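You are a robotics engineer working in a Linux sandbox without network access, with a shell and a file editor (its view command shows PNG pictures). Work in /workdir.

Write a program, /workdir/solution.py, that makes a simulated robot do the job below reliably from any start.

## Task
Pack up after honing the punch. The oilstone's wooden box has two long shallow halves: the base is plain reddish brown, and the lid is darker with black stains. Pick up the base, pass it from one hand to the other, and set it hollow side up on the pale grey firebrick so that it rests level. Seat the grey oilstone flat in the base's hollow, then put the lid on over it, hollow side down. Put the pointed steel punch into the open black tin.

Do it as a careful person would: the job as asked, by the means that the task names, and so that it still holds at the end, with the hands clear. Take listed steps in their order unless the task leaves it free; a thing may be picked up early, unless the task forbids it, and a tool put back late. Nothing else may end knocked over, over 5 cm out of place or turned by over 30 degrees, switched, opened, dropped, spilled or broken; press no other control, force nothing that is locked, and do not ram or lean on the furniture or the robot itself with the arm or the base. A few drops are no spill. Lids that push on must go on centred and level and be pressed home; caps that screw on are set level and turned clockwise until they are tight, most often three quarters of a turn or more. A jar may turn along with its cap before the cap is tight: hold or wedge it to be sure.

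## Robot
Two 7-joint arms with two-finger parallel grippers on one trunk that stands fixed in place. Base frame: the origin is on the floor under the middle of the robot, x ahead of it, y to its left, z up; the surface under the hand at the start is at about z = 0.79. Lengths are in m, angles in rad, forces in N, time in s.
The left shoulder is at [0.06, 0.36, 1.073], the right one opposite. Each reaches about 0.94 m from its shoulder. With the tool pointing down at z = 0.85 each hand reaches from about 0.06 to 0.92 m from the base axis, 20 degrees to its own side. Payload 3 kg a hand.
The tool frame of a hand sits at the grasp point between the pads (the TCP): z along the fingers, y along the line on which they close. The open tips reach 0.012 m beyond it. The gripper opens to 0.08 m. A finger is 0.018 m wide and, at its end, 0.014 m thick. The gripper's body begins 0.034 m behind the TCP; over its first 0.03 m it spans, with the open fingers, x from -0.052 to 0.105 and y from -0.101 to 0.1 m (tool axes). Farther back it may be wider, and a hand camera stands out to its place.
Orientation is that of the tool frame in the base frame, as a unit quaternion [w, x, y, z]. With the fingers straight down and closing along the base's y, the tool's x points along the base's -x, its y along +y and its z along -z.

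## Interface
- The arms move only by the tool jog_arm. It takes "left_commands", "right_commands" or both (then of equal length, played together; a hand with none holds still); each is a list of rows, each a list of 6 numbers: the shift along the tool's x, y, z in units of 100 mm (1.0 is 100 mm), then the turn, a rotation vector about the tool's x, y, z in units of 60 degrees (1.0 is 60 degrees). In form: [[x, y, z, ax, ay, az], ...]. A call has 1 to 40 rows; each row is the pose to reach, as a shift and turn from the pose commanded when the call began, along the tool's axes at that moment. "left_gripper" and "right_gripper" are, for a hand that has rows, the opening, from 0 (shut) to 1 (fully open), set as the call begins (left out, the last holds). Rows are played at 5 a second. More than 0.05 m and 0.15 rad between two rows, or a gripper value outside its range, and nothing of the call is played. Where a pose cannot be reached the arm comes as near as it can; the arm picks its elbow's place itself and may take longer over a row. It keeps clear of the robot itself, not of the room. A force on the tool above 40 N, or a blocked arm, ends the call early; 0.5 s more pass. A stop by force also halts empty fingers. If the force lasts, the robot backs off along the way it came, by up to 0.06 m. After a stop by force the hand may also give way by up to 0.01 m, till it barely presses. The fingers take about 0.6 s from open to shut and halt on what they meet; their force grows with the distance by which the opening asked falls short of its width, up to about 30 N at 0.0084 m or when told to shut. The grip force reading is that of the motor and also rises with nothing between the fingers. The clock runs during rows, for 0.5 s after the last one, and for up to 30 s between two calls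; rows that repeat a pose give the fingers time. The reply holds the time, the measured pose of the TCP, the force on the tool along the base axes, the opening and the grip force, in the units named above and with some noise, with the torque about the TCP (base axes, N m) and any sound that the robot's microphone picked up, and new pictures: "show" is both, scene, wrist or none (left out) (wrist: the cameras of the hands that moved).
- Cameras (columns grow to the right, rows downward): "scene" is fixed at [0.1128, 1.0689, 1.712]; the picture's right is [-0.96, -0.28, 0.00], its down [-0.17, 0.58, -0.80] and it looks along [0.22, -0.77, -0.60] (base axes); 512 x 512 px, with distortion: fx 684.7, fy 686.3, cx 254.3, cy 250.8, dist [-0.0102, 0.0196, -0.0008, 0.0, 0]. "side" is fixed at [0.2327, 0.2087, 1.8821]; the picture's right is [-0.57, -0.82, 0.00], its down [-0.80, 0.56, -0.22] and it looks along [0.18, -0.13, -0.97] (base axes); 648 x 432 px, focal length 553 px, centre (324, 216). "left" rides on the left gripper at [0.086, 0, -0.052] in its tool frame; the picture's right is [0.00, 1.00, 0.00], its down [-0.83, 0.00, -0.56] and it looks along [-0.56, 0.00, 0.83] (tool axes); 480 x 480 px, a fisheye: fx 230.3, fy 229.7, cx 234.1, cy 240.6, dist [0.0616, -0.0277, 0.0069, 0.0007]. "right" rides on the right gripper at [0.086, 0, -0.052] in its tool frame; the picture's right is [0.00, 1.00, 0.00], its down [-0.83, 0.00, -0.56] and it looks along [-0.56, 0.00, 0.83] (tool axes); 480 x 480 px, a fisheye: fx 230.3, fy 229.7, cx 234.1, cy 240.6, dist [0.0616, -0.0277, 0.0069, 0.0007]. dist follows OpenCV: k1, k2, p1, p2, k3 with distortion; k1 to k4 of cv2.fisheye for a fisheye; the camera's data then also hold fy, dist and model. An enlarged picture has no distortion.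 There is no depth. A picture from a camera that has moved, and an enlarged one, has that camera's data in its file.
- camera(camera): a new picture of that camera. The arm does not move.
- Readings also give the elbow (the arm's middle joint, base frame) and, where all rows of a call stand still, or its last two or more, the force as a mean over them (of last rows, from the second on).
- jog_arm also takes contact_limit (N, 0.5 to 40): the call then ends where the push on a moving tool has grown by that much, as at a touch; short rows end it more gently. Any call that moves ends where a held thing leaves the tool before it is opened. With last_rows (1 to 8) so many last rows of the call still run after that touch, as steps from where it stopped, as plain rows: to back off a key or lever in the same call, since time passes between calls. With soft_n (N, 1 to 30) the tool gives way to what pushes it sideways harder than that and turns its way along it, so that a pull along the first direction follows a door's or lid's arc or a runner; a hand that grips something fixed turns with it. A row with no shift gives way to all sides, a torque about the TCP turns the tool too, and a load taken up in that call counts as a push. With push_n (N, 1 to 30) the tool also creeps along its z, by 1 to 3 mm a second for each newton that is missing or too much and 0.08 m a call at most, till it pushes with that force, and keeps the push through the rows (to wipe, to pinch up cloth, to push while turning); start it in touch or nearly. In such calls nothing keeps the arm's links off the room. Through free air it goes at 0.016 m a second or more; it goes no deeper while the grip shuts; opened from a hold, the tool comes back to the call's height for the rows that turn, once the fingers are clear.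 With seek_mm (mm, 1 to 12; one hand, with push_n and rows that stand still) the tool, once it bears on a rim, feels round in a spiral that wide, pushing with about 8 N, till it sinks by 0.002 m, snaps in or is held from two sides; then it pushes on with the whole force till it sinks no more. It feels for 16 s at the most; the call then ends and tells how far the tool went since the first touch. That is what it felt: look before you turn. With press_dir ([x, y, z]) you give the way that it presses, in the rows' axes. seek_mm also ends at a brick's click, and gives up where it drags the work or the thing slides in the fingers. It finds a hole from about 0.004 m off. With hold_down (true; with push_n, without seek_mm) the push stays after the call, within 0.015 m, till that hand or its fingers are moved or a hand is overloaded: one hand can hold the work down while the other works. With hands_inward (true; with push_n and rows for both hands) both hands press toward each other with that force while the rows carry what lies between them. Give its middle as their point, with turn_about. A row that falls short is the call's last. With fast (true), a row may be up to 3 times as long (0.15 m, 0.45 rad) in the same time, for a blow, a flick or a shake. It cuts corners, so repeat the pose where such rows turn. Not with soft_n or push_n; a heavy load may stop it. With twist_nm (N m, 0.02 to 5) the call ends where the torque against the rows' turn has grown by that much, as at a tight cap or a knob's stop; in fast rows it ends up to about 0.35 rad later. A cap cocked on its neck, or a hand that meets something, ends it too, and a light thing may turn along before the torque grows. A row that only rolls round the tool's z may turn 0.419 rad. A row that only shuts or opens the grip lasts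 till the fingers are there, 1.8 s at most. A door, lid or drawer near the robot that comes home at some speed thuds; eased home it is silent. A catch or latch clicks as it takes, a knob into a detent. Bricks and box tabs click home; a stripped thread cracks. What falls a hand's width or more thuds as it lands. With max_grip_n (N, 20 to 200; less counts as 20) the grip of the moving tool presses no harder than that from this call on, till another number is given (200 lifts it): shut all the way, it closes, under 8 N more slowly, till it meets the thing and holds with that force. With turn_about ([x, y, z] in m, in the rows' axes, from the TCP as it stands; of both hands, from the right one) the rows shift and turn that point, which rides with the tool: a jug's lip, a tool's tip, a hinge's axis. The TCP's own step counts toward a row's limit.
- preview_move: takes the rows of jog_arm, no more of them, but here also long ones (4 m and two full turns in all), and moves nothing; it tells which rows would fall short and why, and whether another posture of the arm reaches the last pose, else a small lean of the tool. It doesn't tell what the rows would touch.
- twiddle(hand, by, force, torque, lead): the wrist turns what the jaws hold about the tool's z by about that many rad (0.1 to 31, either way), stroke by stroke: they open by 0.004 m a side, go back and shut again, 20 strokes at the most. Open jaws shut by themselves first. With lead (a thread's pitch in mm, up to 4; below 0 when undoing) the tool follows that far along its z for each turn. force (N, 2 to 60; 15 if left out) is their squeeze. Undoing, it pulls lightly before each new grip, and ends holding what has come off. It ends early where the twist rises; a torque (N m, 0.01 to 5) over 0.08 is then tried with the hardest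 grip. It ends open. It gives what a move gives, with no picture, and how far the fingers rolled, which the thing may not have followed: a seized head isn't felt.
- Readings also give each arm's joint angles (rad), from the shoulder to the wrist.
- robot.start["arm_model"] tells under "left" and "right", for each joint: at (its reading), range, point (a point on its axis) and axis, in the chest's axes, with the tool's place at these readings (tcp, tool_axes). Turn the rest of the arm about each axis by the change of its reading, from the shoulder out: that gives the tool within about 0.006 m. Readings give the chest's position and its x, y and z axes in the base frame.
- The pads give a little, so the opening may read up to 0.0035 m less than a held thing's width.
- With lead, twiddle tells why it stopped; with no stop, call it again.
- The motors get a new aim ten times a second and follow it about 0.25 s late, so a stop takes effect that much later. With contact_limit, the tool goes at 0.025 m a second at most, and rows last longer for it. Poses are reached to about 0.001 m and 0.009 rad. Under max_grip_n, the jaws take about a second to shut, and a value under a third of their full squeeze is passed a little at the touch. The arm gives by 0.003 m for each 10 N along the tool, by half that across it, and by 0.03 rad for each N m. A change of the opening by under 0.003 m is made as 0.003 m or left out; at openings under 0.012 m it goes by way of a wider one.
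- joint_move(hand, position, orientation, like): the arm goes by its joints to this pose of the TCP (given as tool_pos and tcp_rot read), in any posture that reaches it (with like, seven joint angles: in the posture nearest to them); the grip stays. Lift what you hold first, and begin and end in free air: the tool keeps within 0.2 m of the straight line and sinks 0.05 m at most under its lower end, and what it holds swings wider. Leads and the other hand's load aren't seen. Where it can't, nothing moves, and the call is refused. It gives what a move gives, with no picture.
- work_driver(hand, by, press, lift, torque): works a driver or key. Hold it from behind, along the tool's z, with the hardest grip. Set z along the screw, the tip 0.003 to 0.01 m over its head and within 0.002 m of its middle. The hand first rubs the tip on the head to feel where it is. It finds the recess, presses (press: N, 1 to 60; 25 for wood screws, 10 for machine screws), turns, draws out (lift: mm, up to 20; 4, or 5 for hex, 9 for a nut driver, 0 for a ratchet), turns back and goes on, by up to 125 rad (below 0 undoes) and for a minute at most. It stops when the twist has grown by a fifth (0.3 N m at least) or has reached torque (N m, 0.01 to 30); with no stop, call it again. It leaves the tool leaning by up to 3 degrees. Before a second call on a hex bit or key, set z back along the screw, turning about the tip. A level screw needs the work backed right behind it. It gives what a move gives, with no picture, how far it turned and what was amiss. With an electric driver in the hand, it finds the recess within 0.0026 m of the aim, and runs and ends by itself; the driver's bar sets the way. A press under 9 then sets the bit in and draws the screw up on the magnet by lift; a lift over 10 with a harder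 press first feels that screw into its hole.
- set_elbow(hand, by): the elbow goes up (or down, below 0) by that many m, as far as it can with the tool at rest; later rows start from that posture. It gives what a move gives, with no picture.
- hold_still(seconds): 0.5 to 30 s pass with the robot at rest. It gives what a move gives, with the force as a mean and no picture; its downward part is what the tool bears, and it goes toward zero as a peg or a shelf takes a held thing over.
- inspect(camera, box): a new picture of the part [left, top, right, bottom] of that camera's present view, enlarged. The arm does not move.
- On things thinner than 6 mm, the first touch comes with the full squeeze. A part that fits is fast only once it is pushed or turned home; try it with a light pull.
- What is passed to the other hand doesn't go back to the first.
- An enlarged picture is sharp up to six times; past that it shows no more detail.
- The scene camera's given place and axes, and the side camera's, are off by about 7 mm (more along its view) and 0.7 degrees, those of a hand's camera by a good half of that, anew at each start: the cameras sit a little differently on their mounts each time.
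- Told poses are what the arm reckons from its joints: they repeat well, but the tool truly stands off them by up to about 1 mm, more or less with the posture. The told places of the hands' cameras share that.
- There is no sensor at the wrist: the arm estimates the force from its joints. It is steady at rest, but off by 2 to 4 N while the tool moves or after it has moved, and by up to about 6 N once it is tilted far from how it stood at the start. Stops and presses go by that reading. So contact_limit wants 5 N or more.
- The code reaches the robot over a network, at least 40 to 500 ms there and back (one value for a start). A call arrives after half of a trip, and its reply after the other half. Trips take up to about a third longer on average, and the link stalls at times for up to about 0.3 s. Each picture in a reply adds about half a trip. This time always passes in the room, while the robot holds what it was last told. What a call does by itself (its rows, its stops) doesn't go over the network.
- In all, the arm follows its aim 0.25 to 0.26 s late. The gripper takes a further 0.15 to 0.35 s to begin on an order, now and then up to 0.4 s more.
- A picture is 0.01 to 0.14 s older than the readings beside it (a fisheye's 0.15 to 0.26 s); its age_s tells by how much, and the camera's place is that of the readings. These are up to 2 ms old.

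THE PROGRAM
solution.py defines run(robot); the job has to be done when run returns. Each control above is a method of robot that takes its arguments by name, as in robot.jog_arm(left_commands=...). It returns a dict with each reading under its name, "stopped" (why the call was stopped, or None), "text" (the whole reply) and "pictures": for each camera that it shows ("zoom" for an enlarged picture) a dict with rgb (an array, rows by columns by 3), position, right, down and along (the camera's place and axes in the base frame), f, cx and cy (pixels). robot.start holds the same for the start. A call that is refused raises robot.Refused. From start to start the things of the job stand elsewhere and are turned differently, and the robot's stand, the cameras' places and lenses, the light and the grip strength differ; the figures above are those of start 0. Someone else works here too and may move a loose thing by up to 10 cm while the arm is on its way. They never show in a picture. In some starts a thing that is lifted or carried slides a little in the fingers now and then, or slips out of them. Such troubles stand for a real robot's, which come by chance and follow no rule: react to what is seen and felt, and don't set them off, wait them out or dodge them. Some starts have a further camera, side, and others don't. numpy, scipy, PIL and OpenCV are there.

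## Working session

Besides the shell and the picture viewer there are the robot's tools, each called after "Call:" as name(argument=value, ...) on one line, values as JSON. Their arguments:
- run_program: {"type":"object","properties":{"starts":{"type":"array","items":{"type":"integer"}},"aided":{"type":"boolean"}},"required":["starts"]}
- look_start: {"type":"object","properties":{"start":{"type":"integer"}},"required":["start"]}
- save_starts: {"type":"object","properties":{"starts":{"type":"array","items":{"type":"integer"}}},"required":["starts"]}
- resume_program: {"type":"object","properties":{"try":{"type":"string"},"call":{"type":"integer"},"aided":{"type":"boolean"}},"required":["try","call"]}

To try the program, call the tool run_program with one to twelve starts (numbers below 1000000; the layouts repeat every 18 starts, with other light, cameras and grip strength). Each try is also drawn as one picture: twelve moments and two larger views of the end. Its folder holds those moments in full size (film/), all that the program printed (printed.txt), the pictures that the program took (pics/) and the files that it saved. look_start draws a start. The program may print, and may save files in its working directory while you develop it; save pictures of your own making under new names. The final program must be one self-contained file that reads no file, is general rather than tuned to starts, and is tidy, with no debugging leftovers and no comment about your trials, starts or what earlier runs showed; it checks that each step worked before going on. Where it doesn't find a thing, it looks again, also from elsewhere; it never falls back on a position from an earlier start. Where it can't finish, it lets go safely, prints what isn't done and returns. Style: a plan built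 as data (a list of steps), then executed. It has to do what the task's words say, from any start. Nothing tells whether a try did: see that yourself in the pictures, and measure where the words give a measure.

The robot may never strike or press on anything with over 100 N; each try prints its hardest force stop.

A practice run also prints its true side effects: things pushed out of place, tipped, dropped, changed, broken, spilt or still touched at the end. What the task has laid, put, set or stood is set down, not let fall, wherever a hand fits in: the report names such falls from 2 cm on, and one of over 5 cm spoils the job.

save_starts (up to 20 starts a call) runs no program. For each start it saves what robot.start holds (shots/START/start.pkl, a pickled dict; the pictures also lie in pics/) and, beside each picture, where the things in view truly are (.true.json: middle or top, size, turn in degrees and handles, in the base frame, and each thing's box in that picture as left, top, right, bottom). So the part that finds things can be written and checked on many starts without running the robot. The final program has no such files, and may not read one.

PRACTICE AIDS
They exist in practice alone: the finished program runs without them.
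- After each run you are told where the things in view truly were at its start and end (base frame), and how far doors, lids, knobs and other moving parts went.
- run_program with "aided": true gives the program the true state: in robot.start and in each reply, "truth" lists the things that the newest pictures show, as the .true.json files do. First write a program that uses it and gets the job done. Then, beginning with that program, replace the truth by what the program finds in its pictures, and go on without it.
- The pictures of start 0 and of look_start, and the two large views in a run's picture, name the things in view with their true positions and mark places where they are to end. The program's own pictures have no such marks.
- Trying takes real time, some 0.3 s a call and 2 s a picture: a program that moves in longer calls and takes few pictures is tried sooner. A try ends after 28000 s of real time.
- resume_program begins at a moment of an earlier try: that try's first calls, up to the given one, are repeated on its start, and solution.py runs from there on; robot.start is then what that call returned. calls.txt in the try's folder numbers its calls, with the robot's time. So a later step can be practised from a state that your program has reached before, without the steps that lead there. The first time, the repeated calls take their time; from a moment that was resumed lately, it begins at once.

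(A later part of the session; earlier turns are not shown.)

Call:
run_program(starts=[0])

```text
start 0: the program ran to its end; ended at 18 s after 17 calls; force stops 0; side effects: none; picture: runs/002_start0/film.png
truly, at the start (base frame, m): oilstone box middle [0.391, 0.23, 0.801], turned 1.0 degrees; old firebrick middle [0.371, 0.067, 0.822], turned -102.0 degrees; oilstone middle [0.543, 0.023, 0.799], turned -109.0 degrees; oilstone box top [0.391, 0.23, 0.802], turned 1.0 degrees; oilstone box lid middle [0.447, -0.198, 0.799], turned 5.0 degrees; slim centre punch middle [0.562, 0.357, 0.799], turned 11.0 degrees; old tin middle [0.667, 0.141, 0.834], turned 139.0 degrees; spool of binding wire middle [0.392, 0.29, 0.861], turned -90.0 degrees
truly, at the end (base frame, m): oilstone box middle [0.391, 0.23, 0.801], turned 1.0 degrees; old firebrick middle [0.371, 0.067, 0.822], turned -102.0 degrees; oilstone middle [0.543, 0.023, 0.799], turned -109.0 degrees; oilstone box top [0.391, 0.23, 0.802], turned 1.0 degrees; oilstone box lid middle [0.447, -0.198, 0.799], turned 5.0 degrees; slim centre punch middle [0.562, 0.357, 0.799], turned 11.0 degrees; old tin middle [0.667, 0.141, 0.834], turned 139.0 degrees; spool of binding wire middle [0.392, 0.29, 0.861], turned -90.0 degrees
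_rot: [0.004, 0.0, 1.0, -0.003]
left_contact_force: [2.1, -2.1, 0.6]
left_torque: [0.1, 0.39, 0.04]
left_opening: 0.08
left_gripper_force: 0.0
left_joint angles: [0.089, -0.223, 0.248, 2.37, 0.07, 0.983, 0.295]
left_elbow: [0.0661, 0.3392, 1.399]
right_tool_pos: [0.5006, -0.1501, 0.9999]
right_tcp_rot: [-0.334, 0.624, -0.623, -0.332]
right_contact_force: [2.8, 1.0, 1.3]
right_torque: [-0.02, 0.03, 0.22]
right_opening: 0.08
right_gripper_force: 0.1
right_joint angles: [0.483, -0.068, -0.297, 2.478, 1.255, 1.011, -2.269]
right_elbow: [0.122, -0.355, 1.394]
right joints allow a turn about the tool's z of: [4.189, -1.222]
chest position: [-0.0, 0.0, 1.0731]
chest axes: [[1.0, 0.0, -0.0001], [0.0, 1.0, 0.0], [0.0001, 0.0, 1.0]] ['stopped', 'text', 'clock', 'left_tool_pos', 'left_tcp_rot', 'left_contact_force', 'left_torque', 'left_opening', 'left_gripper_force', 'left_joint angles', 'left_elbow', 'right_tool_pos', 'right_tcp_rot', 'right_contact_force', 'right_torque', 'right_opening', 'right_gripper_force', 'right_joint angles', 'right_elbow', "right joints allow a turn about the tool's z of", 'chest position', 'chest axes', 'pictures']
PREVIEW 0.3909952640533447 {'stopped': None, 'text': 'every row is in reach', 'every row is in reach': '', 'pictures': {}}
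3.9802157878875732 clock: 17.1
left_tool_pos: [0.5002, 0.2004, 1.0498]
left_tcp_rot: [-0.004, 0.707, 0.707, 0.002]
left_contact_force: [1.0, 0.5, 0.5]
left_torque: [-0.1, 0.14, -0.02]
left_opening: 0.08
left_gripper_force: 0.0
left_joint angles: [0.244, -0.211, 0.103, 2.361, 0.017, 0.993, -1.236]
left_elbow: [0.072, 0.348, 1.3992]
right_tool_pos: [0.5003, -0.1499, 1.0004]
right_tcp_rot: [0.333, -0.623, 0.624, 0.333]
right_contact_force: [2.4, 1.3, 1.1]
right_torque: [0.01, 0.0, 0.15]
right_opening: 0.08
right_gripper_force: 0.1
right_joint angles: [0.483, -0.07, -0.295, 2.478, 1.255, 1.009, -2.264]
right_elbow: [0.122, -0.355, 1.394]
left joints allow a turn about the tool's z of: [2.443, -3.316]
chest position: [-0.0001, 0.0, 1.0731]
chest axes: [[1.0, 0.0, 0.0], [0.0, 1.0, 0.0], [0.0, 0.0, 1.0]] ['stopped', 'text', 'clock', 'left_tool_pos', 'left_tcp_rot', 'left_contact_force', 'left_torque', 'left_opening', 'left_gripper_force', 'left_joint angles', 'left_elbow', 'right_tool_pos', 'right_tcp_rot', 'right_contact_force', 'right_torque', 'right_opening', 'right_gripper_force', 'right_joint angles', 'right_elbow', "left joints allow a turn about the tool's z of", 'chest position', 'chest axes', 'pictures']
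```

```bash
cd /workdir && ls -R runs/002_start0; cut -c1-600 runs/002_start0/printed.txt | grep -v -E "^(left_|right_|chest p)" | head -40; cat runs/002_start0/calls.txt | cut -c1-200
```

```text
runs/002_start0:
calls.txt
film
film.png
pics
printed.txt
solution.py

runs/002_start0/film:
00_0s.png
01_0s.png
02_5s.png
03_5s.png
04_5s.png
05_13s.png
06_13s.png
07_18s.png
08_18s.png
09_18s.png
10_18s.png
11_18s.png

runs/002_start0/pics:
000_left.json
000_left.png
000_right.json
000_right.png
000_scene.json
000_scene.png
000_side.json
000_side.png
002_right.json
002_right.png
004_left.json
004_left.png
006_zoom.json
006_zoom.png
007_zoom.json
007_zoom.png
008_right.json
008_right.png
009_zoom.json
009_zoom.png
013_right.json
013_right.png
015_zoom.json
015_zoom.png
018_zoom.json
018_zoom.png
019_right.json
019_right.png
['Refused', 'start']
PREVIEW 0.3371877670288086 {'stopped': None, 'text': 'every row is in reach', 'every row is in reach': '', 'pictures': {}}
3.9016730785369873 clock: 2.2
right joints allow a turn about the tool's z of: [1.571, -3.84]
chest axes: [[1.0, 0.0, 0.0002], [0.0, 1.0, 0.0], [-0.0002, 0.0, 1.0]] ['stopped', 'text', 'clock', 'left_tool_pos', 'left_tcp_rot', 'left_contact_force', 'left_torque', 'left_opening', 'left_gripper_force', 'left_joint angles', 'left_elbow', 'right_tool_pos', 'right_tcp_rot', 'right_contact_force', 'right_torque', 'right_opening', 'right_gripper_force', 'right_joint angles', 'right_elbow', "right joints allow a turn about the tool's z of", 'chest position', 'chest axes', 'pictures']
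PREVIEW 0.6709377765655518 {'stopped': None, 'text': 'every row is in reach', 'every row is in reach': '', 'pictures': {}}
4.04524040222168 clock: 5.0
left joints allow a turn about the tool's z of: [3.84, -1.745]
chest axes: [[1.0, 0.0, 0.0002], [0.0, 1.0, -0.0001], [-0.0002, 0.0001, 1.0]] ['stopped', 'text', 'clock', 'left_tool_pos', 'left_tcp_rot', 'left_contact_force', 'left_torque', 'left_opening', 'left_gripper_force', 'left_joint angles', 'left_elbow', 'right_tool_pos', 'right_tcp_rot', 'right_contact_force', 'right_torque', 'right_opening', 'right_gripper_force', 'right_joint angles', 'right_elbow', "left joints allow a turn about the tool's z of", 'chest position', 'chest axes', 'pictures']
1.66 times; it has an f, cx and cy of its own ['stopped', 'text', '1.66 times; it has an f, cx and cy of its own', 'pictures'] {'position': array([0.4372, 0.1997, 1.1281]), 'right': array([ 1.e-04,  1.e+00, -1.e-04]), 'down': array([ 9.696e-01, -1.000e-04,  2.443e-01]), 'along': array([ 2.443e-01, -1.000e-04, -9.696e-01]), 'f': 383.0, 'cx': 225.9, 'cy': 241.3, 'age_s': 0.215, 'rgb': (480, 480, 3)}
{'position': array([ 0.4362, -0.1499,  1.1278]), 'right': array([ 0.001 ,  1.    , -0.0033]), 'down': array([ 9.692e-01, -1.000e-04,  2.462e-01]), 'along': array([ 0.2462, -0.0035, -0.9692]), 'f': 315.1, 'cx': 183.3, 'cy': 200.9, 'age_s': 0.212, 'rgb': (480, 480, 3)}
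taken ['stopped', 'text', 'taken', 'pictures']
PREVIEW 0.3793494701385498 {'stopped': None, 'text': 'every row is in reach', 'every row is in reach': '', 'pictures': {}}
1.600226879119873 clock: 8.3
left joints allow a turn about the tool's z of: [4.014, -1.745]
chest axes: [[1.0, 0.0, 0.0], [0.0, 1.0, 0.0], [0.0, 0.0, 1.0]] ['stopped', 'text', 'clock', 'left_tool_pos', 'left_tcp_rot', 'left_contact_force', 'left_torque', 'left_opening', 'left_gripper_force', 'left_joint angles', 'left_elbow', 'right_tool_pos', 'right_tcp_rot', 'right_contact_force', 'right_torque', 'right_opening', 'right_gripper_force', 'right_joint angles', 'right_elbow', "left joints allow a turn about the tool's z of", 'chest position', 'chest axes', 'pictures']
PREVIEW 0.3514835834503174 {'stopped': None, 'text': 'every row is in reach', 'every row is in reach': '', 'pictures': {}}
6.2005228996276855 clock: 12.8
right joints allow a turn about the tool's z of: [4.189, -1.222]
chest axes: [[1.0, 0.0, -0.0001], [0.0, 1.0, 0.0], [0.0001, 0.0, 1.0]] ['stopped', 'text', 'clock', 'left_tool_pos', 'left_tcp_rot', 'left_contact_force', 'left_torque', 'left_opening', 'left_gripper_force', 'left_joint angles', 'left_elbow', 'right_tool_pos', 'right_tcp_rot', 'right_contact_force', 'right_torque', 'right_opening', 'right_gripper_force', 'right_joint angles', 'right_elbow', "right joints allow a turn about the tool's z of", 'chest position', 'chest axes', 'pictures']
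PREVIEW 0.3909952640533447 {'stopped': None, 'text': 'every row is in reach', 'every row is in reach': '', 'pictures': {}}
3.9802157878875732 clock: 17.1
left joints allow a turn about the tool's z of: [2.443, -3.316]
chest axes: [[1.0, 0.0, 0.0], [0.0, 1.0, 0.0], [0.0, 0.0, 1.0]] ['stopped', 'text', 'clock', 'left_tool_pos', 'left_tcp_rot', 'left_contact_force', 'left_torque', 'left_opening', 'left_gripper_force', 'left_joint angles', 'left_elbow', 'right_tool_pos', 'right_tcp_rot', 'right_contact_force', 'right_torque', 'right_opening', 'right_gripper_force', 'right_joint angles', 'right_elbow', "left joints allow a turn about the tool's z of", 'chest position', 'chest axes', 'pictures']
1 0.2 s preview_move
2 2.2 s jog_arm
3 2.6 s preview_move
4 5.0 s jog_arm
5 5.4 s inspect
6 5.8 s inspect
7 6.2 s camera
8 6.6 s inspect
9 7.0 s preview_move
10 8.3 s jog_arm
11 8.6 s preview_move
12 12.8 s jog_arm
13 13.2 s inspect
14 13.6 s preview_move
15 17.1 s jog_arm
16 17.4 s inspect
17 17.8 s camera
```

```bash
cd /workdir && cat > mont.py <<'E'
import sys,cv2,numpy as np
def mont(ims,out,cols=3,size=None,labels=None):
    H=max(i.shape[0] for i in ims);W=max(i.shape[1] for i in ims)
    T=[]
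    for k,i in enumerate(ims):
        t=np.zeros((H,W,3),np.uint8); t[:i.shape[0],:i.shape[1]]=i
        if size: t=cv2.resize(t,(size,int(size*H/W)),interpolation=cv2.INTER_AREA)
        if labels: cv2.putText(t,str(labels[k]),(4,14),0,0.45,(0,255,255),1)
        T.append(t)
    while len(T)%cols: T.append(np.zeros_like(T[0]))
    cv2.imwrite(out,np.vstack([np.hstack(T[i:i+cols]) for i in range(0,len(T),cols)]))
if __name__=='__main__':
    out,cols,size=sys.argv[1],int(sys.argv[2]),int(sys.argv[3])
    mont([cv2.imread(f) for f in sys.argv[4:]],out,cols,size or None,[f.split('/')[-1] for f in sys.argv[4:]])
E
cd runs/002_start0/pics; python3 /workdir/mont.py /workdir/v/m.png 3 0 002*.png 004*.png 006*.png 007*.png 009*.png 013*.png 015*.png 018*.png 019*.png
```

```text
(no output)
```

View /workdir/v/m.png

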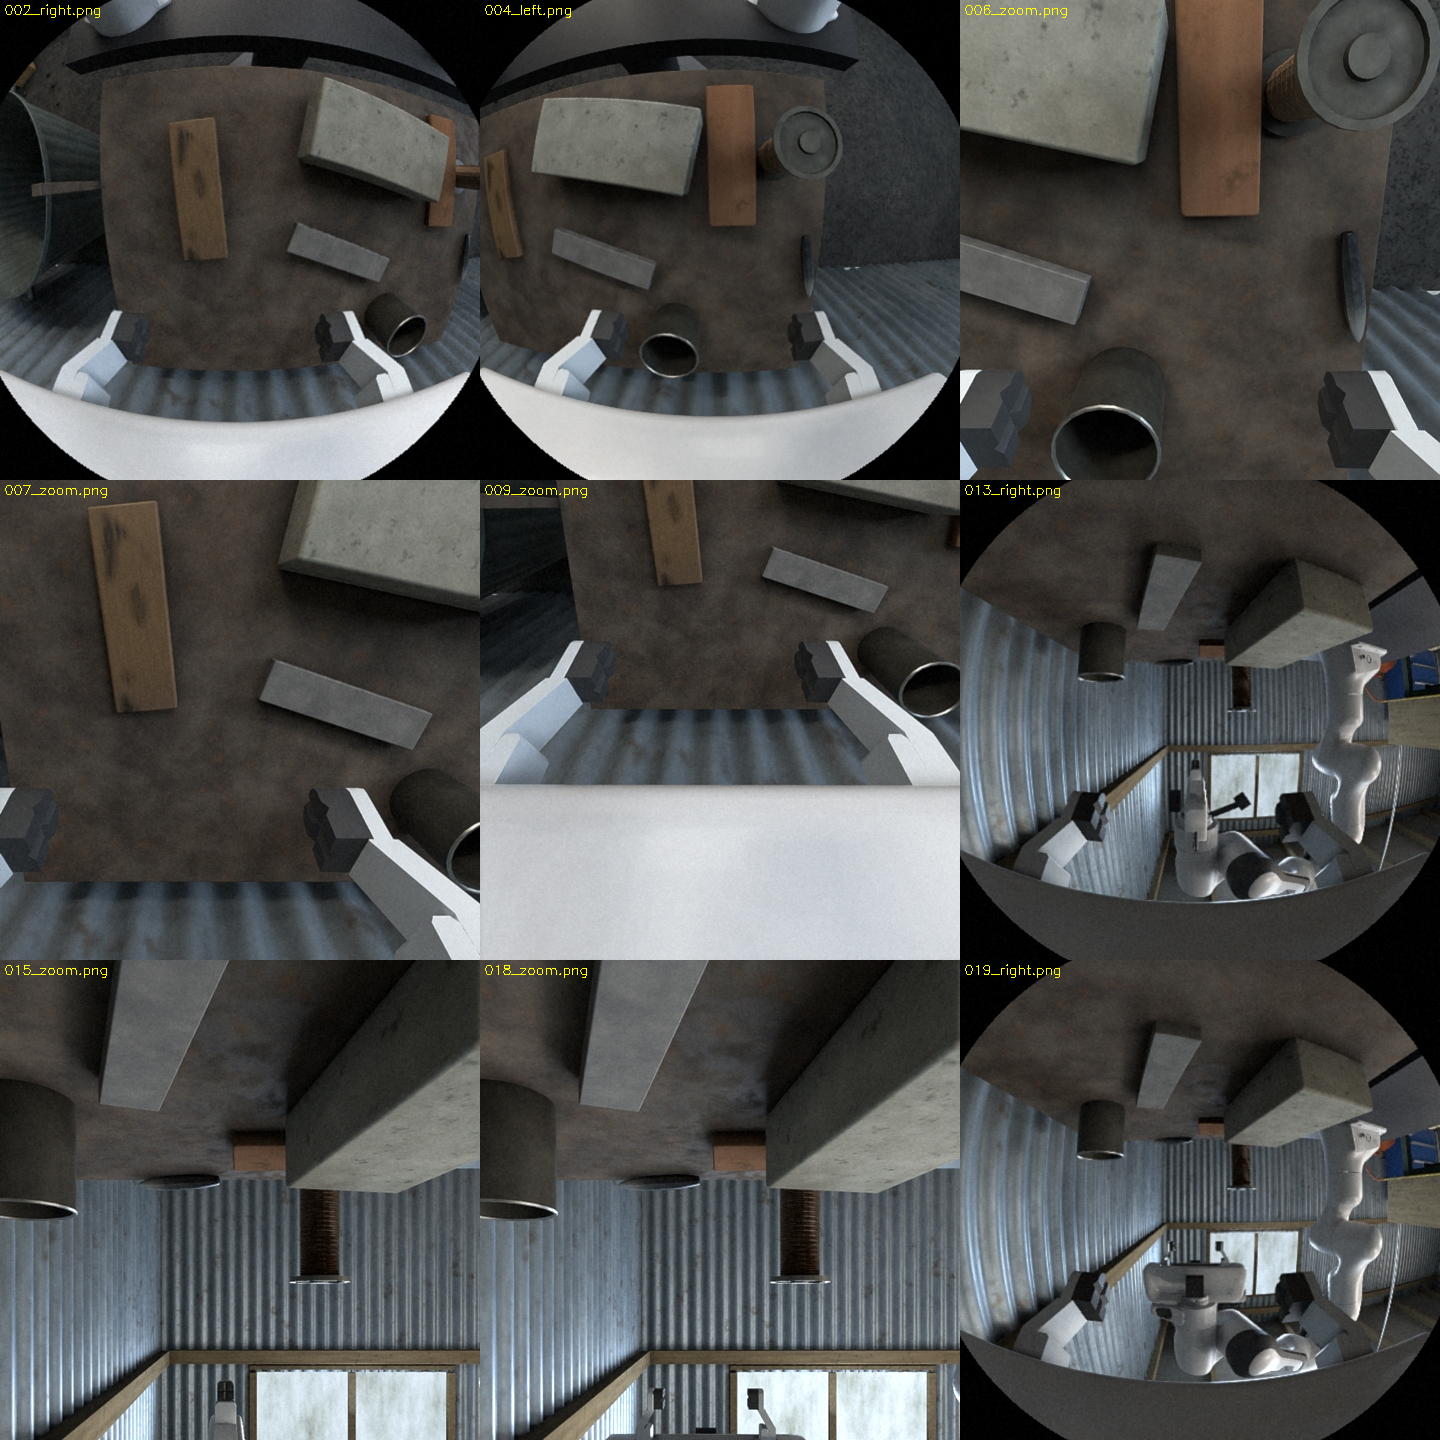

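```bash
cd /workdir && cat > solution.py <<'E'
import numpy as np, pickle, os, sys, time
from scipy.spatial.transform import Rotation as Rot
def q2R(q): return Rot.from_quat([q[1],q[2],q[3],q[0]]).as_matrix()
def run(robot):
    st={'r':robot.start}; log=[]
    def go(h,p,R,**kw):
        r=st['r']; p0=np.array(r[h+'_tool_pos']); R0=q2R(r[h+'_tcp_rot'])
        d=R0.T@(np.array(p)-p0); w=Rot.from_matrix(R0.T@R).as_rotvec()
        n=int(max(np.linalg.norm(d)/0.04,np.linalg.norm(w)/0.12))+1
        rows=[list(np.r_[d*10*k/n,w*k/n/(np.pi/3)]) for k in range(1,n+1)]
        rows+=rows[-1:]*2
        r=robot.jog_arm(**{h+'_commands':rows},**kw); st['r']=r
        print(h,p,r[h+'_tool_pos'],Rot.from_matrix(R.T@q2R(r[h+'_tcp_rot'])).as_rotvec().round(4),r['stopped'])
        return r
    def zoom(c,b):
        r=robot.inspect(camera=c,box=b); log.append((st['r'],r['pictures']['zoom']))
    D=np.diag([-1.,1,-1])
    def Rz(a): return Rot.from_euler('z',a,degrees=True).as_matrix()
    def Ry(a): return Rot.from_euler('y',a,degrees=True).as_matrix()
    def Rx(a): return Rot.from_euler('x',a,degrees=True).as_matrix()
    go('left',[0.5,0.25,1.0],D)
    go('right',[0.5,-0.15,1.1],Rz(90)@Ry(-56)@D)
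    zoom('right',[150,170,330,350])
    zoom('right',[195,185,305,295])
    go('left',[0.5,0.25,1.0],Rz(90)@D)
    zoom('right',[150,170,330,350])
    zoom('right',[170,180,300,310])
    go('left',[0.5,0.25,1.0],Rz(90)@D,left_gripper=0.3)
    zoom('right',[200,190,270,260])
    go('left',[0.6,0.357,1.0],Ry(34)@D,left_gripper=1)
    go('left',[0.62,0.357,0.9],Ry(34)@D)
    zoom('left',[160,150,310,300])
    go('left',[0.62,0.14,0.98],Rz(90)@Ry(34)@D)
    zoom('left',[100,150,280,350])
    for rows in ([[0,0,0,0,0,0],[-5,0,0,0,0,0]],[[0,0,0,0,0,-2.5]],[[3,1.2,0,0,0,0]]):
        print(robot.preview_move(left_commands=rows))
    pickle.dump(log,open('log.pkl','wb'))
E
```

```text
(no output)
```

Call:
run_program(starts=[0], aided=true)

```text
start 0: the program ran to its end; ended at 26 s after 17 calls; force stops 0; side effects: none; picture: runs/003_start0/film.png
truly, at the start (base frame, m): oilstone box middle [0.391, 0.23, 0.801], turned 1.0 degrees; old firebrick middle [0.371, 0.067, 0.822], turned -102.0 degrees; oilstone middle [0.543, 0.023, 0.799], turned -109.0 degrees; oilstone box top [0.391, 0.23, 0.802], turned 1.0 degrees; oilstone box lid middle [0.447, -0.198, 0.799], turned 5.0 degrees; slim centre punch middle [0.562, 0.357, 0.799], turned 11.0 degrees; old tin middle [0.667, 0.141, 0.834], turned 139.0 degrees; spool of binding wire middle [0.392, 0.29, 0.861], turned -90.0 degrees
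truly, at the end (base frame, m): oilstone box middle [0.391, 0.23, 0.801], turned 1.0 degrees; old firebrick middle [0.371, 0.067, 0.822], turned -102.0 degrees; oilstone middle [0.543, 0.023, 0.799], turned -109.0 degrees; oilstone box top [0.391, 0.23, 0.802], turned 1.0 degrees; oilstone box lid middle [0.447, -0.198, 0.799], turned 5.0 degrees; slim centre punch middle [0.562, 0.357, 0.799], turned 11.0 degrees; old tin middle [0.667, 0.141, 0.834], turned 139.0 degrees; spool of binding wire middle [0.392, 0.29, 0.861], turned -90.0 degrees
 would fall short': 'row 1 (row 1: joint 7 at its end (1 is at the shoulder); short by 0.0 m and 1.571 rad; another posture of the arm reaches the last pose)', 'truth': [{'name': 'oilstone box', 'centre': [0.391, 0.23, 0.801], 'size': [0.203, 0.066, 0.016], 'yaw': 1.0, 'tilt': 175, 'foot_top_z': [0.79, 0.812]}, {'name': 'old firebrick', 'centre': [0.371, 0.067, 0.822], 'size': [0.23, 0.11, 0.064], 'yaw': -102.0, 'tilt': 0, 'foot_top_z': [0.79, 0.854]}, {'name': 'oilstone', 'centre': [0.543, 0.023, 0.799], 'size': [0.182, 0.045, 0.018], 'yaw': -109.0, 'tilt': 0, 'foot_top_z': [0.79, 0.808]}, {'name': 'oilstone box', 'top': [0.391, 0.23, 0.802], 'size': [0.187, 0.05], 'yaw': 1.0}, {'name': 'oilstone box lid', 'centre': [0.447, -0.198, 0.799], 'size': [0.203, 0.066, 0.018], 'yaw': 5.0, 'tilt': 0, 'foot_top_z': [0.79, 0.807]}, {'name': 'slim centre punch', 'centre': [0.562, 0.357, 0.799], 'size': [0.11, 0.018, 0.018], 'yaw': 11.0, 'tilt': 0, 'foot_top_z': [0.79, 0.808]}, {'name': 'old tin', 'centre': [0.667, 0.141, 0.834], 'size': [0.084, 0.084, 0.088], 'yaw': 139.0, 'tilt': 0, 'foot_top_z': [0.79, 0.878]}, {'name': 'spool of binding wire', 'centre': [0.392, 0.29, 0.861], 'size': [0.068, 0.068, 0.142], 'yaw': -90.0, 'tilt': 0, 'foot_top_z':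 [0.79, 0.932]}], 'pictures': {}}
{'stopped': None, 'text': 'every row is in reach', 'every row is in reach': '', 'truth': [{'name': 'oilstone box', 'centre': [0.391, 0.23, 0.801], 'size': [0.203, 0.066, 0.016], 'yaw': 1.0, 'tilt': 175, 'foot_top_z': [0.79, 0.812]}, {'name': 'old firebrick', 'centre': [0.371, 0.067, 0.822], 'size': [0.23, 0.11, 0.064], 'yaw': -102.0, 'tilt': 0, 'foot_top_z': [0.79, 0.854]}, {'name': 'oilstone', 'centre': [0.543, 0.023, 0.799], 'size': [0.182, 0.045, 0.018], 'yaw': -109.0, 'tilt': 0, 'foot_top_z': [0.79, 0.808]}, {'name': 'oilstone box', 'top': [0.391, 0.23, 0.802], 'size': [0.187, 0.05], 'yaw': 1.0}, {'name': 'oilstone box lid', 'centre': [0.447, -0.198, 0.799], 'size': [0.203, 0.066, 0.018], 'yaw': 5.0, 'tilt': 0, 'foot_top_z': [0.79, 0.807]}, {'name': 'slim centre punch', 'centre': [0.562, 0.357, 0.799], 'size': [0.11, 0.018, 0.018], 'yaw': 11.0, 'tilt': 0, 'foot_top_z': [0.79, 0.808]}, {'name': 'old tin', 'centre': [0.667, 0.141, 0.834], 'size': [0.084, 0.084, 0.088], 'yaw': 139.0, 'tilt': 0, 'foot_top_z': [0.79, 0.878]}, {'name': 'spool of binding wire', 'centre': [0.392, 0.29, 0.861], 'size': [0.068, 0.068, 0.142], 'yaw': -90.0, 'tilt': 0, 'foot_top_z': [0.79, 0.932]}], 'pictures': {}}
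```

```bash
cd /workdir && cut -c1-330 runs/003_start0/printed.txt; cat > /tmp/a.py <<'E'
import pickle,numpy as np,cv2,sys
sys.path.insert(0,'/workdir')
from mont import mont
from scipy.spatial.transform import Rotation as Rot
def q2R(q): return Rot.from_quat([q[1],q[2],q[3],q[0]]).as_matrix()
L=pickle.load(open('runs/003_start0/log.pkl','rb'))
ims=[]
for k,(ax,half,zc) in enumerate([(0,0.16,-0.12),(0,0.12,-0.06),(1,0.16,-0.12),(1,0.12,-0.06),(1,0.06,-0.03)]):
    r,p=L[k]; R=q2R(r['left_tcp_rot']); t=np.array(r['left_tool_pos'])
    N=640
    u,v=np.meshgrid(np.linspace(-half,half,N),np.linspace(zc-half,zc+half,N))
    P=np.zeros((N,N,3)); P[...,ax]=u; P[...,2]=v
    W=P@R.T+t-p['position']
    z=W@p['along']; x=W@p['right']/z*p['f']+p['cx']; y=W@p['down']/z*p['f']+p['cy']
    im=cv2.remap(p['rgb'][:,:,::-1],x.astype('f4'),y.astype('f4'),1)
    im=(255*(im/255)**0.6).astype('u1')
    for a in np.arange(-0.3,0.3,0.02):
        i=int((a+half)/(2*half)*N); cv2.line(im,(i,0),(i,N),(0,160,0),1); cv2.putText(im,'%d'%round(a*1000),(i,N-5),0,0.35,(0,255,255),1)
        i=int((a-zc+half)/(2*half)*N); cv2.line(im,(0,i),(N,i),(0,160,0),1); cv2.putText(im,'%d'%round(a*1000),(0,i),0,0.35,(0,255,255),1)
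    ims.append(im)
mont(ims[:2]+ims[3:5],'v/m.png',2)
mont([(255*(L[k][1]['rgb'][:,:,::-1]/255)**0.7).astype('u1') for k in (5,6)],'v/m2.png',2)
E
python3 /tmp/a.py
```

```text
left [0.5, 0.25, 1.0] [0.4998, 0.2494, 1.0] [ 0.    -0.002 -0.002] None
right [0.5, -0.15, 1.1] [0.5004, -0.1495, 1.1001] [-0.0025  0.0033  0.0013] None
left [0.5, 0.25, 1.0] [0.5001, 0.2503, 1.0003] [-0.     -0.0028  0.0028] None
left [0.5, 0.25, 1.0] [0.5002, 0.2503, 1.0002] [0.0014 0.0042 0.0014] None
left [0.6, 0.357, 1.0] [0.5991, 0.3571, 0.9992] [ 0.0012 -0.0005 -0.0038] None
left [0.62, 0.357, 0.9] [0.6197, 0.3563, 0.9002] [-0.0031  0.0014  0.0032] None
left [0.62, 0.14, 0.98] [0.6212, 0.1409, 0.9804] [-0.0046  0.0009 -0.0044] None
{'stopped': None, 'text': 'every row is in reach', 'every row is in reach': '', 'truth': [{'name': 'oilstone box', 'centre': [0.391, 0.23, 0.801], 'size': [0.203, 0.066, 0.016], 'yaw': 1.0, 'tilt': 175, 'foot_top_z': [0.79, 0.812]}, {'name': 'old firebrick', 'centre': [0.371, 0.067, 0.822], 'size': [0.23, 0.11, 0.064], 'yaw': -1
{'stopped': None, 'text': 'left hand would fall short: row 1 (row 1: joint 7 at its end (1 is at the shoulder); short by 0.0 m and 1.571 rad; another posture of the arm reaches the last pose)', 'left hand would fall short': 'row 1 (row 1: joint 7 at its end (1 is at the shoulder); short by 0.0 m and 1.571 rad; another posture of
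{'stopped': None, 'text': 'every row is in reach', 'every row is in reach': '', 'truth': [{'name': 'oilstone box', 'centre': [0.391, 0.23, 0.801], 'size': [0.203, 0.066, 0.016], 'yaw': 1.0, 'tilt': 175, 'foot_top_z': [0.79, 0.812]}, {'name': 'old firebrick', 'centre': [0.371, 0.067, 0.822], 'size': [0.23, 0.11, 0.064], 'yaw': -1
```

View /workdir/v/m.png

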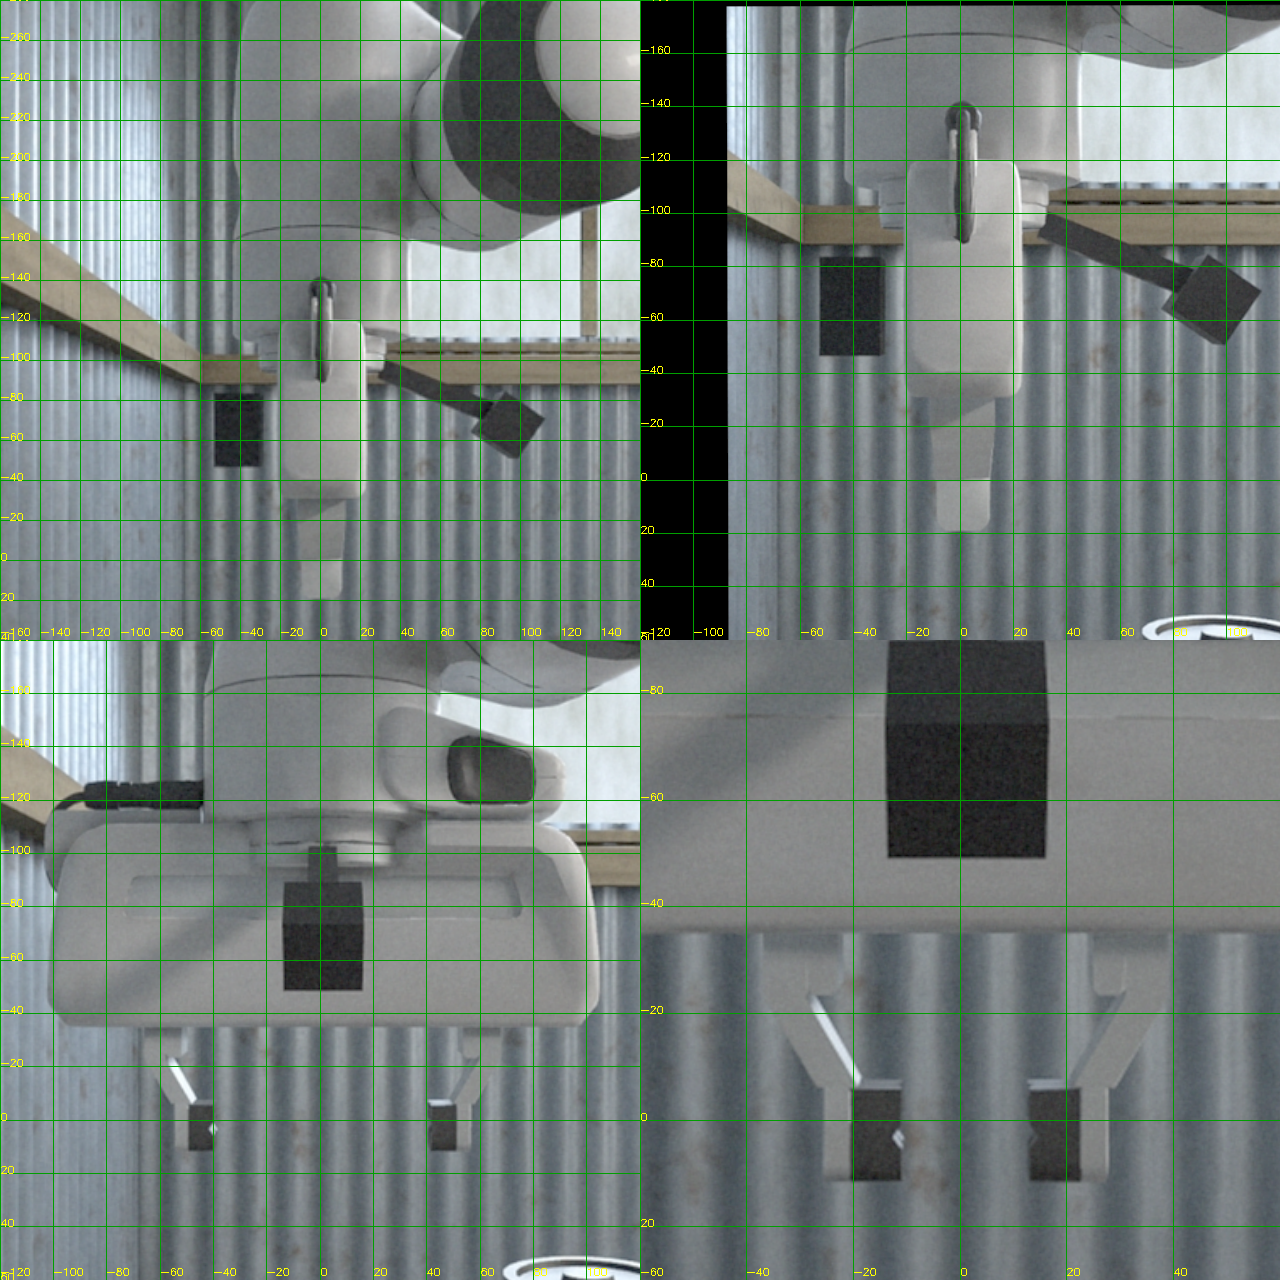

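View /workdir/v/m2.png

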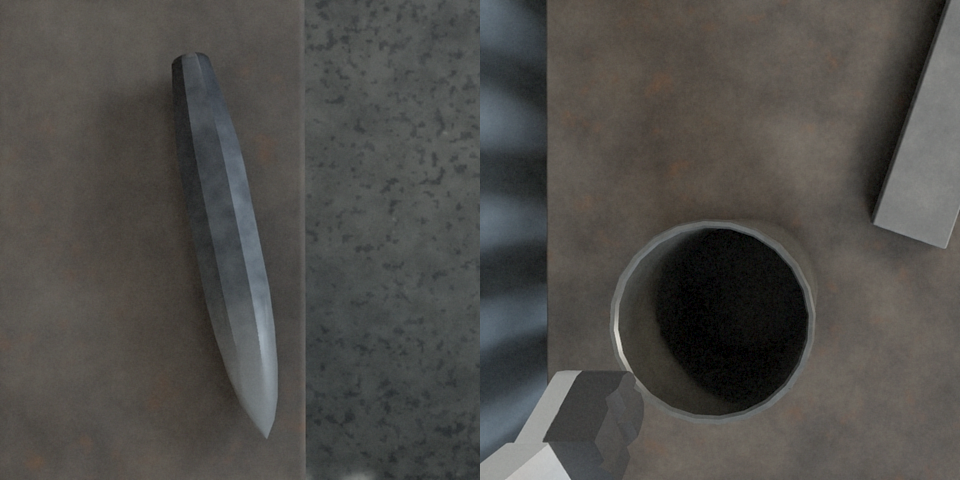

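```bash
cd /workdir && mkdir -p src
python3 - <<'E'
import pickle,numpy as np
np.set_printoptions(precision=4,suppress=True,linewidth=200)
for s in range(0,18,2):
    d=pickle.load(open(f'/workdir/shots/{s}/start.pkl','rb'))
    for h in ('left','right'):
        m=d['arm_model'][h]; R=np.array(m['tool_axes']).T; p=d['pictures'][h]
        print(s,h,R.T@(p['position']-d[h+'_tool_pos']),R.T@p['along'],R.T@p['right'],p['f'],p['cx'],p['cy'],p['dist'],p['rgb'].shape)
E
cat > src/10_geometry.py <<'E'
"""Pack up after honing: box base onto the firebrick, oilstone in, lid on, punch into the tin."""
import itertools
from dataclasses import dataclass

import cv2
import numpy as np
from scipy import ndimage
from scipy.spatial.transform import Rotation

HANDS = ("left", "right")
OTHER = {"left": "right", "right": "left"}
SIDE = {"left": 1.0, "right": -1.0}
UP = np.array([0.0, 0.0, 1.0])


class Trouble(Exception):
    """A step did not go as planned."""


# ---------------------------------------------------------------- poses (4 x 4 matrices)

def pose(position=(0, 0, 0), rotation=np.eye(3)):
    result = np.eye(4)
    result[:3, :3], result[:3, 3] = rotation, position
    return result


def shift(x=0.0, y=0.0, z=0.0):
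    return pose((x, y, z))


def turn(axis, degrees):
    i, j = {"x": (1, 2), "y": (2, 0), "z": (0, 1)}[axis]
    c, s = np.cos(np.radians(degrees)), np.sin(np.radians(degrees))
    result = np.eye(4)
    result[i, i], result[i, j], result[j, i], result[j, j] = c, -s, s, c
    return result


def inverse(frames):
    return np.linalg.inv(frames)


def to_world(frames, points):
    return points @ np.swapaxes(frames[..., :3, :3], -1, -2) + frames[..., None, :3, 3]


def to_local(frame, points):
    return (points - frame[:3, 3]) @ frame[:3, :3]


def norm(vectors):
    return np.sqrt(np.einsum("...i,...i", vectors, vectors))


def unit(vectors):
    return vectors / np.maximum(norm(vectors), 1e-12)[..., None]


def rotation_vector(matrices):
    return Rotation.from_matrix(matrices[..., :3, :3]).as_rotvec()


def difference(a, b):
    """Distance and angle between two poses."""
    return norm(a[:3, 3] - b[:3, 3]), norm(rotation_vector(inverse(a) @ b))


def heading(frame):
    return np.degrees(np.arctan2(frame[1, 0], frame[0, 0]))


def tilt(frame):
    return np.degrees(np.arccos(np.clip(frame[2, 2], -1, 1)))


def nudged(frame, change):
    """The frame shifted by change[:3] and turned by change[3:], both in its own axes."""
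    return frame @ pose(change[:3], Rotation.from_rotvec(change[3:]).as_matrix())


def line(a, b, step=0.02, swing=0.1):
    """Evenly spaced poses that lead from a (left out) straight to b."""
    relative = inverse(a) @ b
    change = np.r_[relative[:3, 3], rotation_vector(relative)]
    count = int(max(norm(change[:3]) / step, norm(change[3:]) / swing)) + 1
    return [nudged(a, change * k / count) for k in range(1, count + 1)]


def pointing_down(position, yaw=0.0, lean=0.0):
    """Tool pose with the fingers down; a lean of 34 degrees points the hand's camera down instead."""
    return pose(position) @ turn("z", yaw) @ turn("y", 180 + lean)


E
cat > src/20_arm.py <<'E'
# ---------------------------------------------------------------- arm kinematics

class Arm:
    """Forward and inverse kinematics of one arm, for many postures at once."""

    def __init__(self, start, hand):
        model = start["arm_model"][hand]
        chest = pose(start["chest position"], np.array(start["chest axes"]).T)
        self.zero = np.array(model["at"])
        self.low, self.high = np.array(model["range"]).T
        self.points = to_world(chest, np.array(model["point"]))
        self.axes = unit(np.array(model["axis"]) @ chest[:3, :3].T)
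        axes = Rotation.from_matrix(np.array(model["tool_axes"]).T).as_matrix()
        self.tool = chest @ pose(model["tcp"], axes)
        self.skews = [np.cross(np.eye(3), axis) for axis in self.axes]
        self.easy = np.array([0.3, 0.0, 0.0, 2.0, 0.0, 1.2, (self.low[6] + self.high[6]) / 2])

    def forward(self, joints):
        """Tool poses, and a point on each joint's axis with that axis."""
        count = len(joints)
        frames = np.tile(np.eye(4), (count, 1, 1))
        link = frames.copy()
        points, axes = np.empty((count, 7, 3)), np.empty((count, 7, 3))
        for i, skew in enumerate(self.skews):
            points[:, i] = frames[:, :3, :3] @ self.points[i] + frames[:, :3, 3]
            axes[:, i] = frames[:, :3, :3] @ self.axes[i]
            angle = (joints[:, i] - self.zero[i])[:, None, None]
            link[:, :3, :3] = np.eye(3) + np.sin(angle) * skew + (1 - np.cos(angle)) * (skew @ skew)
            link[:, :3, 3] = self.points[i] - link[:, :3, :3] @ self.points[i]
            frames = frames @ link
        return frames @ self.tool, points, axes

    def solve(self, goals, seeds, rounds=40, relax=0.15):
        """Postures for the goals, found from the seeds, and whether each goal is met."""
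        joints = np.broadcast_to(seeds, (len(goals), 7)).copy()
        for k in range(rounds + 1):
            tools, points, axes = self.forward(joints)
            error = np.hstack([goals[:, :3, 3] - tools[:, :3, 3],
                               0.3 * rotation_vector(goals[:, :3, :3] @ tools[:, :3, :3].transpose(0, 2, 1))])
            if k == rounds:
                return joints, norm(error) < 0.001
            columns = np.dstack([np.cross(axes, tools[:, None, :3, 3] - points), 0.3 * axes])
            jacobian = columns.transpose(0, 2, 1)
            wish = 2 * (np.clip(joints, self.low + 0.45, self.high - 0.45) - joints)
            wish[:, 2] -= joints[:, 2]
            wish *= relax if k < rounds - 8 else 0.0
            rest = error[..., None] - jacobian @ wish[..., None]
            step = wish + (columns @ np.linalg.solve(jacobian @ columns + 4e-4 * np.eye(6), rest))[..., 0]
            step /= np.maximum(1.0, np.abs(step).max(axis=1, keepdims=True) / 0.4)
            joints = np.clip(joints + step, self.low + 0.05, self.high - 0.05)
            joints[:, 3] = np.maximum(joints[:, 3], STRAIGHT_ELBOW)

    def strain(self, joints):
        """How near postures come to joint limits, to a stretched arm and to a straight wrist."""
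        room = np.minimum(joints - self.low, self.high - joints)
        limits = (np.maximum(0, 1 - room / 0.45) ** 2).sum(axis=1)
        stretched = np.maximum(0, 1 - (joints[:, 3] - STRAIGHT_ELBOW) / 0.4) ** 2
        wrist = np.maximum(0, 1 - joints[:, 5] / 0.5) ** 2
        return limits + stretched + wrist + 0.2 * joints[:, 2] ** 2 + 0.03 * joints[:, 4] ** 2

    def postures(self, goals):
        """The easiest posture for each goal and its strain, which is infinite out of reach."""
        goals = np.asarray(goals)
        seeds = np.tile(self.easy, (2, len(goals), 1))
        seeds[0, :, 6] -= 1.5
        seeds[1, :, 6] += 1.5
        joints, met = self.solve(np.concatenate([goals, goals]), seeds.reshape(-1, 7))
        strain = np.where(met, self.strain(joints), np.inf).reshape(2, -1)
        best, each = strain.argmin(axis=0), np.arange(len(goals))
        return joints.reshape(2, -1, 7)[best, each], strain[best, each]

    def balls(self, joints):
        """Middles and radii of balls that cover the arm from the shoulder to the flange."""
        tools, points, axes = self.forward(joints)
        shoulder, elbow, wrist, aside = points[:, 0], points[:, 3], points[:, 4], axes[:, 5]
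        back = axes[:, 4] * np.sign(np.einsum("ni,ni->n", axes[:, 4], elbow - wrist))[:, None]
        cover = [(shoulder, 0.13), ((shoulder + points[:, 2]) / 2, 0.09), (elbow, 0.12),
                 (wrist + 0.32 * back, 0.07), (wrist + 0.23 * back + 0.015 * aside, 0.07),
                 (wrist + 0.15 * back + 0.07 * aside, 0.045), (wrist + 0.08 * back + 0.085 * aside, 0.045),
                 (wrist + 0.07 * aside, 0.06), (wrist, 0.06)]
        middles = np.stack([middle for middle, _ in cover], axis=1)
        radii = np.array([radius for _, radius in cover])
        return np.hstack([middles, to_world(tools, WRIST_BALLS[:, :3])]), np.r_[radii, WRIST_BALLS[:, 3]]


E
cat > /tmp/collect.py <<'E'
STRAIGHT_ELBOW=0.62
import pickle,time
def run(robot):
    arms={h:Arm(robot.start,h) for h in HANDS}
    r=robot.start; log=[(r,dict(r['pictures']))]
    def tool(h): 
        q=r[h+'_tcp_rot']; return pose(r[h+'_tool_pos'],Rotation.from_quat(q[1:]+q[:1]).as_matrix())
    for (x,y,z,yaw,lean) in [(0.42,0.2,1.17,0,25),(0.45,0.2,1.08,70,20),(0.42,0.24,1.06,-50,15)]:
        rows={}
        for h in HANDS:
            rel=inverse(tool(h))@pointing_down((x,y*SIDE[h],z),yaw*SIDE[h],lean)
            c=np.r_[rel[:3,3]*10,rotation_vector(rel)*3/np.pi]
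            rows[h+'_commands']=[list(c*min(k,18)/18) for k in range(1,20)]
        r=robot.jog_arm(**rows)
        pics={h:robot.camera(camera=h)['pictures'][h] for h in HANDS}
        log.append((r,pics))
        for h in HANDS:
            q=np.array([r[h+'_joint angles']])
            g=pointing_down((x,y*SIDE[h],z),yaw*SIDE[h],lean)
            print(h,r['stopped'],np.round(difference(arms[h].forward(q)[0][0],tool(h)),4),np.round(difference(g,tool(h)),4),q[0],arms[h].postures([g])[0].round(2))
    pickle.dump(log,open('log.pkl','wb'))
E
cat src/10_geometry.py src/20_arm.py /tmp/collect.py > solution.py
```

```text
0 left [ 0.086 -0.001 -0.052] [-0.5621 -0.0003  0.8271] [0.0007 1.     0.0009] 230.3 234.1 240.6 [ 0.0616 -0.0277  0.0069  0.0007] (480, 480, 3)
0 right [ 0.0863  0.     -0.0513] [-0.5619 -0.0004  0.8272] [0.0005 1.     0.0008] 230.3 234.1 240.6 [ 0.0616 -0.0277  0.0069  0.0007] (480, 480, 3)
2 left [ 0.0866  0.0013 -0.0518] [-0.5627  0.0003  0.8267] [0.0005 1.     0.    ] 230.3 234.1 240.6 [ 0.0616 -0.0277  0.0069  0.0007] (480, 480, 3)
2 right [ 0.0865  0.0001 -0.0511] [-0.5627  0.0002  0.8266] [0.0005 1.     0.0001] 230.3 234.1 240.6 [ 0.0616 -0.0277  0.0069  0.0007] (480, 480, 3)
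4 left [ 0.0865 -0.0011 -0.0519] [-0.562  -0.0018  0.8272] [-0.0018  1.0001  0.001 ] 230.3 234.1 240.6 [ 0.0616 -0.0277  0.0069  0.0007] (480, 480, 3)
4 right [ 0.0863  0.     -0.0512] [-0.5621 -0.0016  0.8271] [-0.0018  1.      0.0008] 230.3 234.1 240.6 [ 0.0616 -0.0277  0.0069  0.0007] (480, 480, 3)
6 left [ 0.0872 -0.0008 -0.0522] [-0.5634 -0.0001  0.8263] [-0.0004  1.     -0.0003] 230.3 234.1 240.6 [ 0.0616 -0.0277  0.0069  0.0007] (480, 480, 3)
6 right [ 0.0865 -0.     -0.0512] [-0.5635  0.0001  0.8261] [-0.0002  1.     -0.0002] 230.3 234.1 240.6 [ 0.0616 -0.0277  0.0069  0.0007] (480, 480, 3)
8 left [ 0.0857 -0.0002 -0.0522] [-0.5625 -0.0024  0.8268] [-0.001   1.      0.0022] 230.3 234.1 240.6 [ 0.0616 -0.0277  0.0069  0.0007] (480, 480, 3)
8 right [ 0.0862  0.0001 -0.0511] [-0.5627 -0.0023  0.8267] [-0.0011  1.      0.002 ] 230.3 234.1 240.6 [ 0.0616 -0.0277  0.0069  0.0007] (480, 480, 3)
10 left [ 0.0856  0.0003 -0.0518] [-0.563  -0.0018  0.8264] [-0.001   1.      0.0015] 230.3 234.1 240.6 [ 0.0616 -0.0277  0.0069  0.0007] (480, 480, 3)
10 right [ 0.0864  0.0002 -0.0513] [-0.5627 -0.0019  0.8267] [-0.0007  1.      0.0018] 230.3 234.1 240.6 [ 0.0616 -0.0277  0.0069  0.0007] (480, 480, 3)
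12 left [ 0.0877 -0.0004 -0.0518] [-0.5628  0.0001  0.8268] [-0.0007  1.     -0.0006] 230.3 234.1 240.6 [ 0.0616 -0.0277  0.0069  0.0007] (480, 480, 3)
12 right [ 0.0864 -0.0002 -0.0511] [-0.5624  0.0002  0.8268] [-0.0007  1.     -0.0007] 230.3 234.1 240.6 [ 0.0616 -0.0277  0.0069  0.0007] (480, 480, 3)
14 left [ 0.0854 -0.0003 -0.0521] [-0.5627  0.0022  0.8266] [ 0.0001  1.     -0.0026] 230.3 234.1 240.6 [ 0.0616 -0.0277  0.0069  0.0007] (480, 480, 3)
14 right [ 0.0863  0.0002 -0.0515] [-0.5629  0.002   0.8265] [ 0.0002  1.     -0.0023] 230.3 234.1 240.6 [ 0.0616 -0.0277  0.0069  0.0007] (480, 480, 3)
16 left [ 0.0866 -0.0013 -0.0521] [-0.5614 -0.0013  0.8276] [-0.0008  1.      0.0011] 230.3 234.1 240.6 [ 0.0616 -0.0277  0.0069  0.0007] (480, 480, 3)
16 right [ 0.0861 -0.0001 -0.0514] [-0.5617 -0.0012  0.8274] [-0.0005  1.      0.0011] 230.3 234.1 240.6 [ 0.0616 -0.0277  0.0069  0.0007] (480, 480, 3)
```

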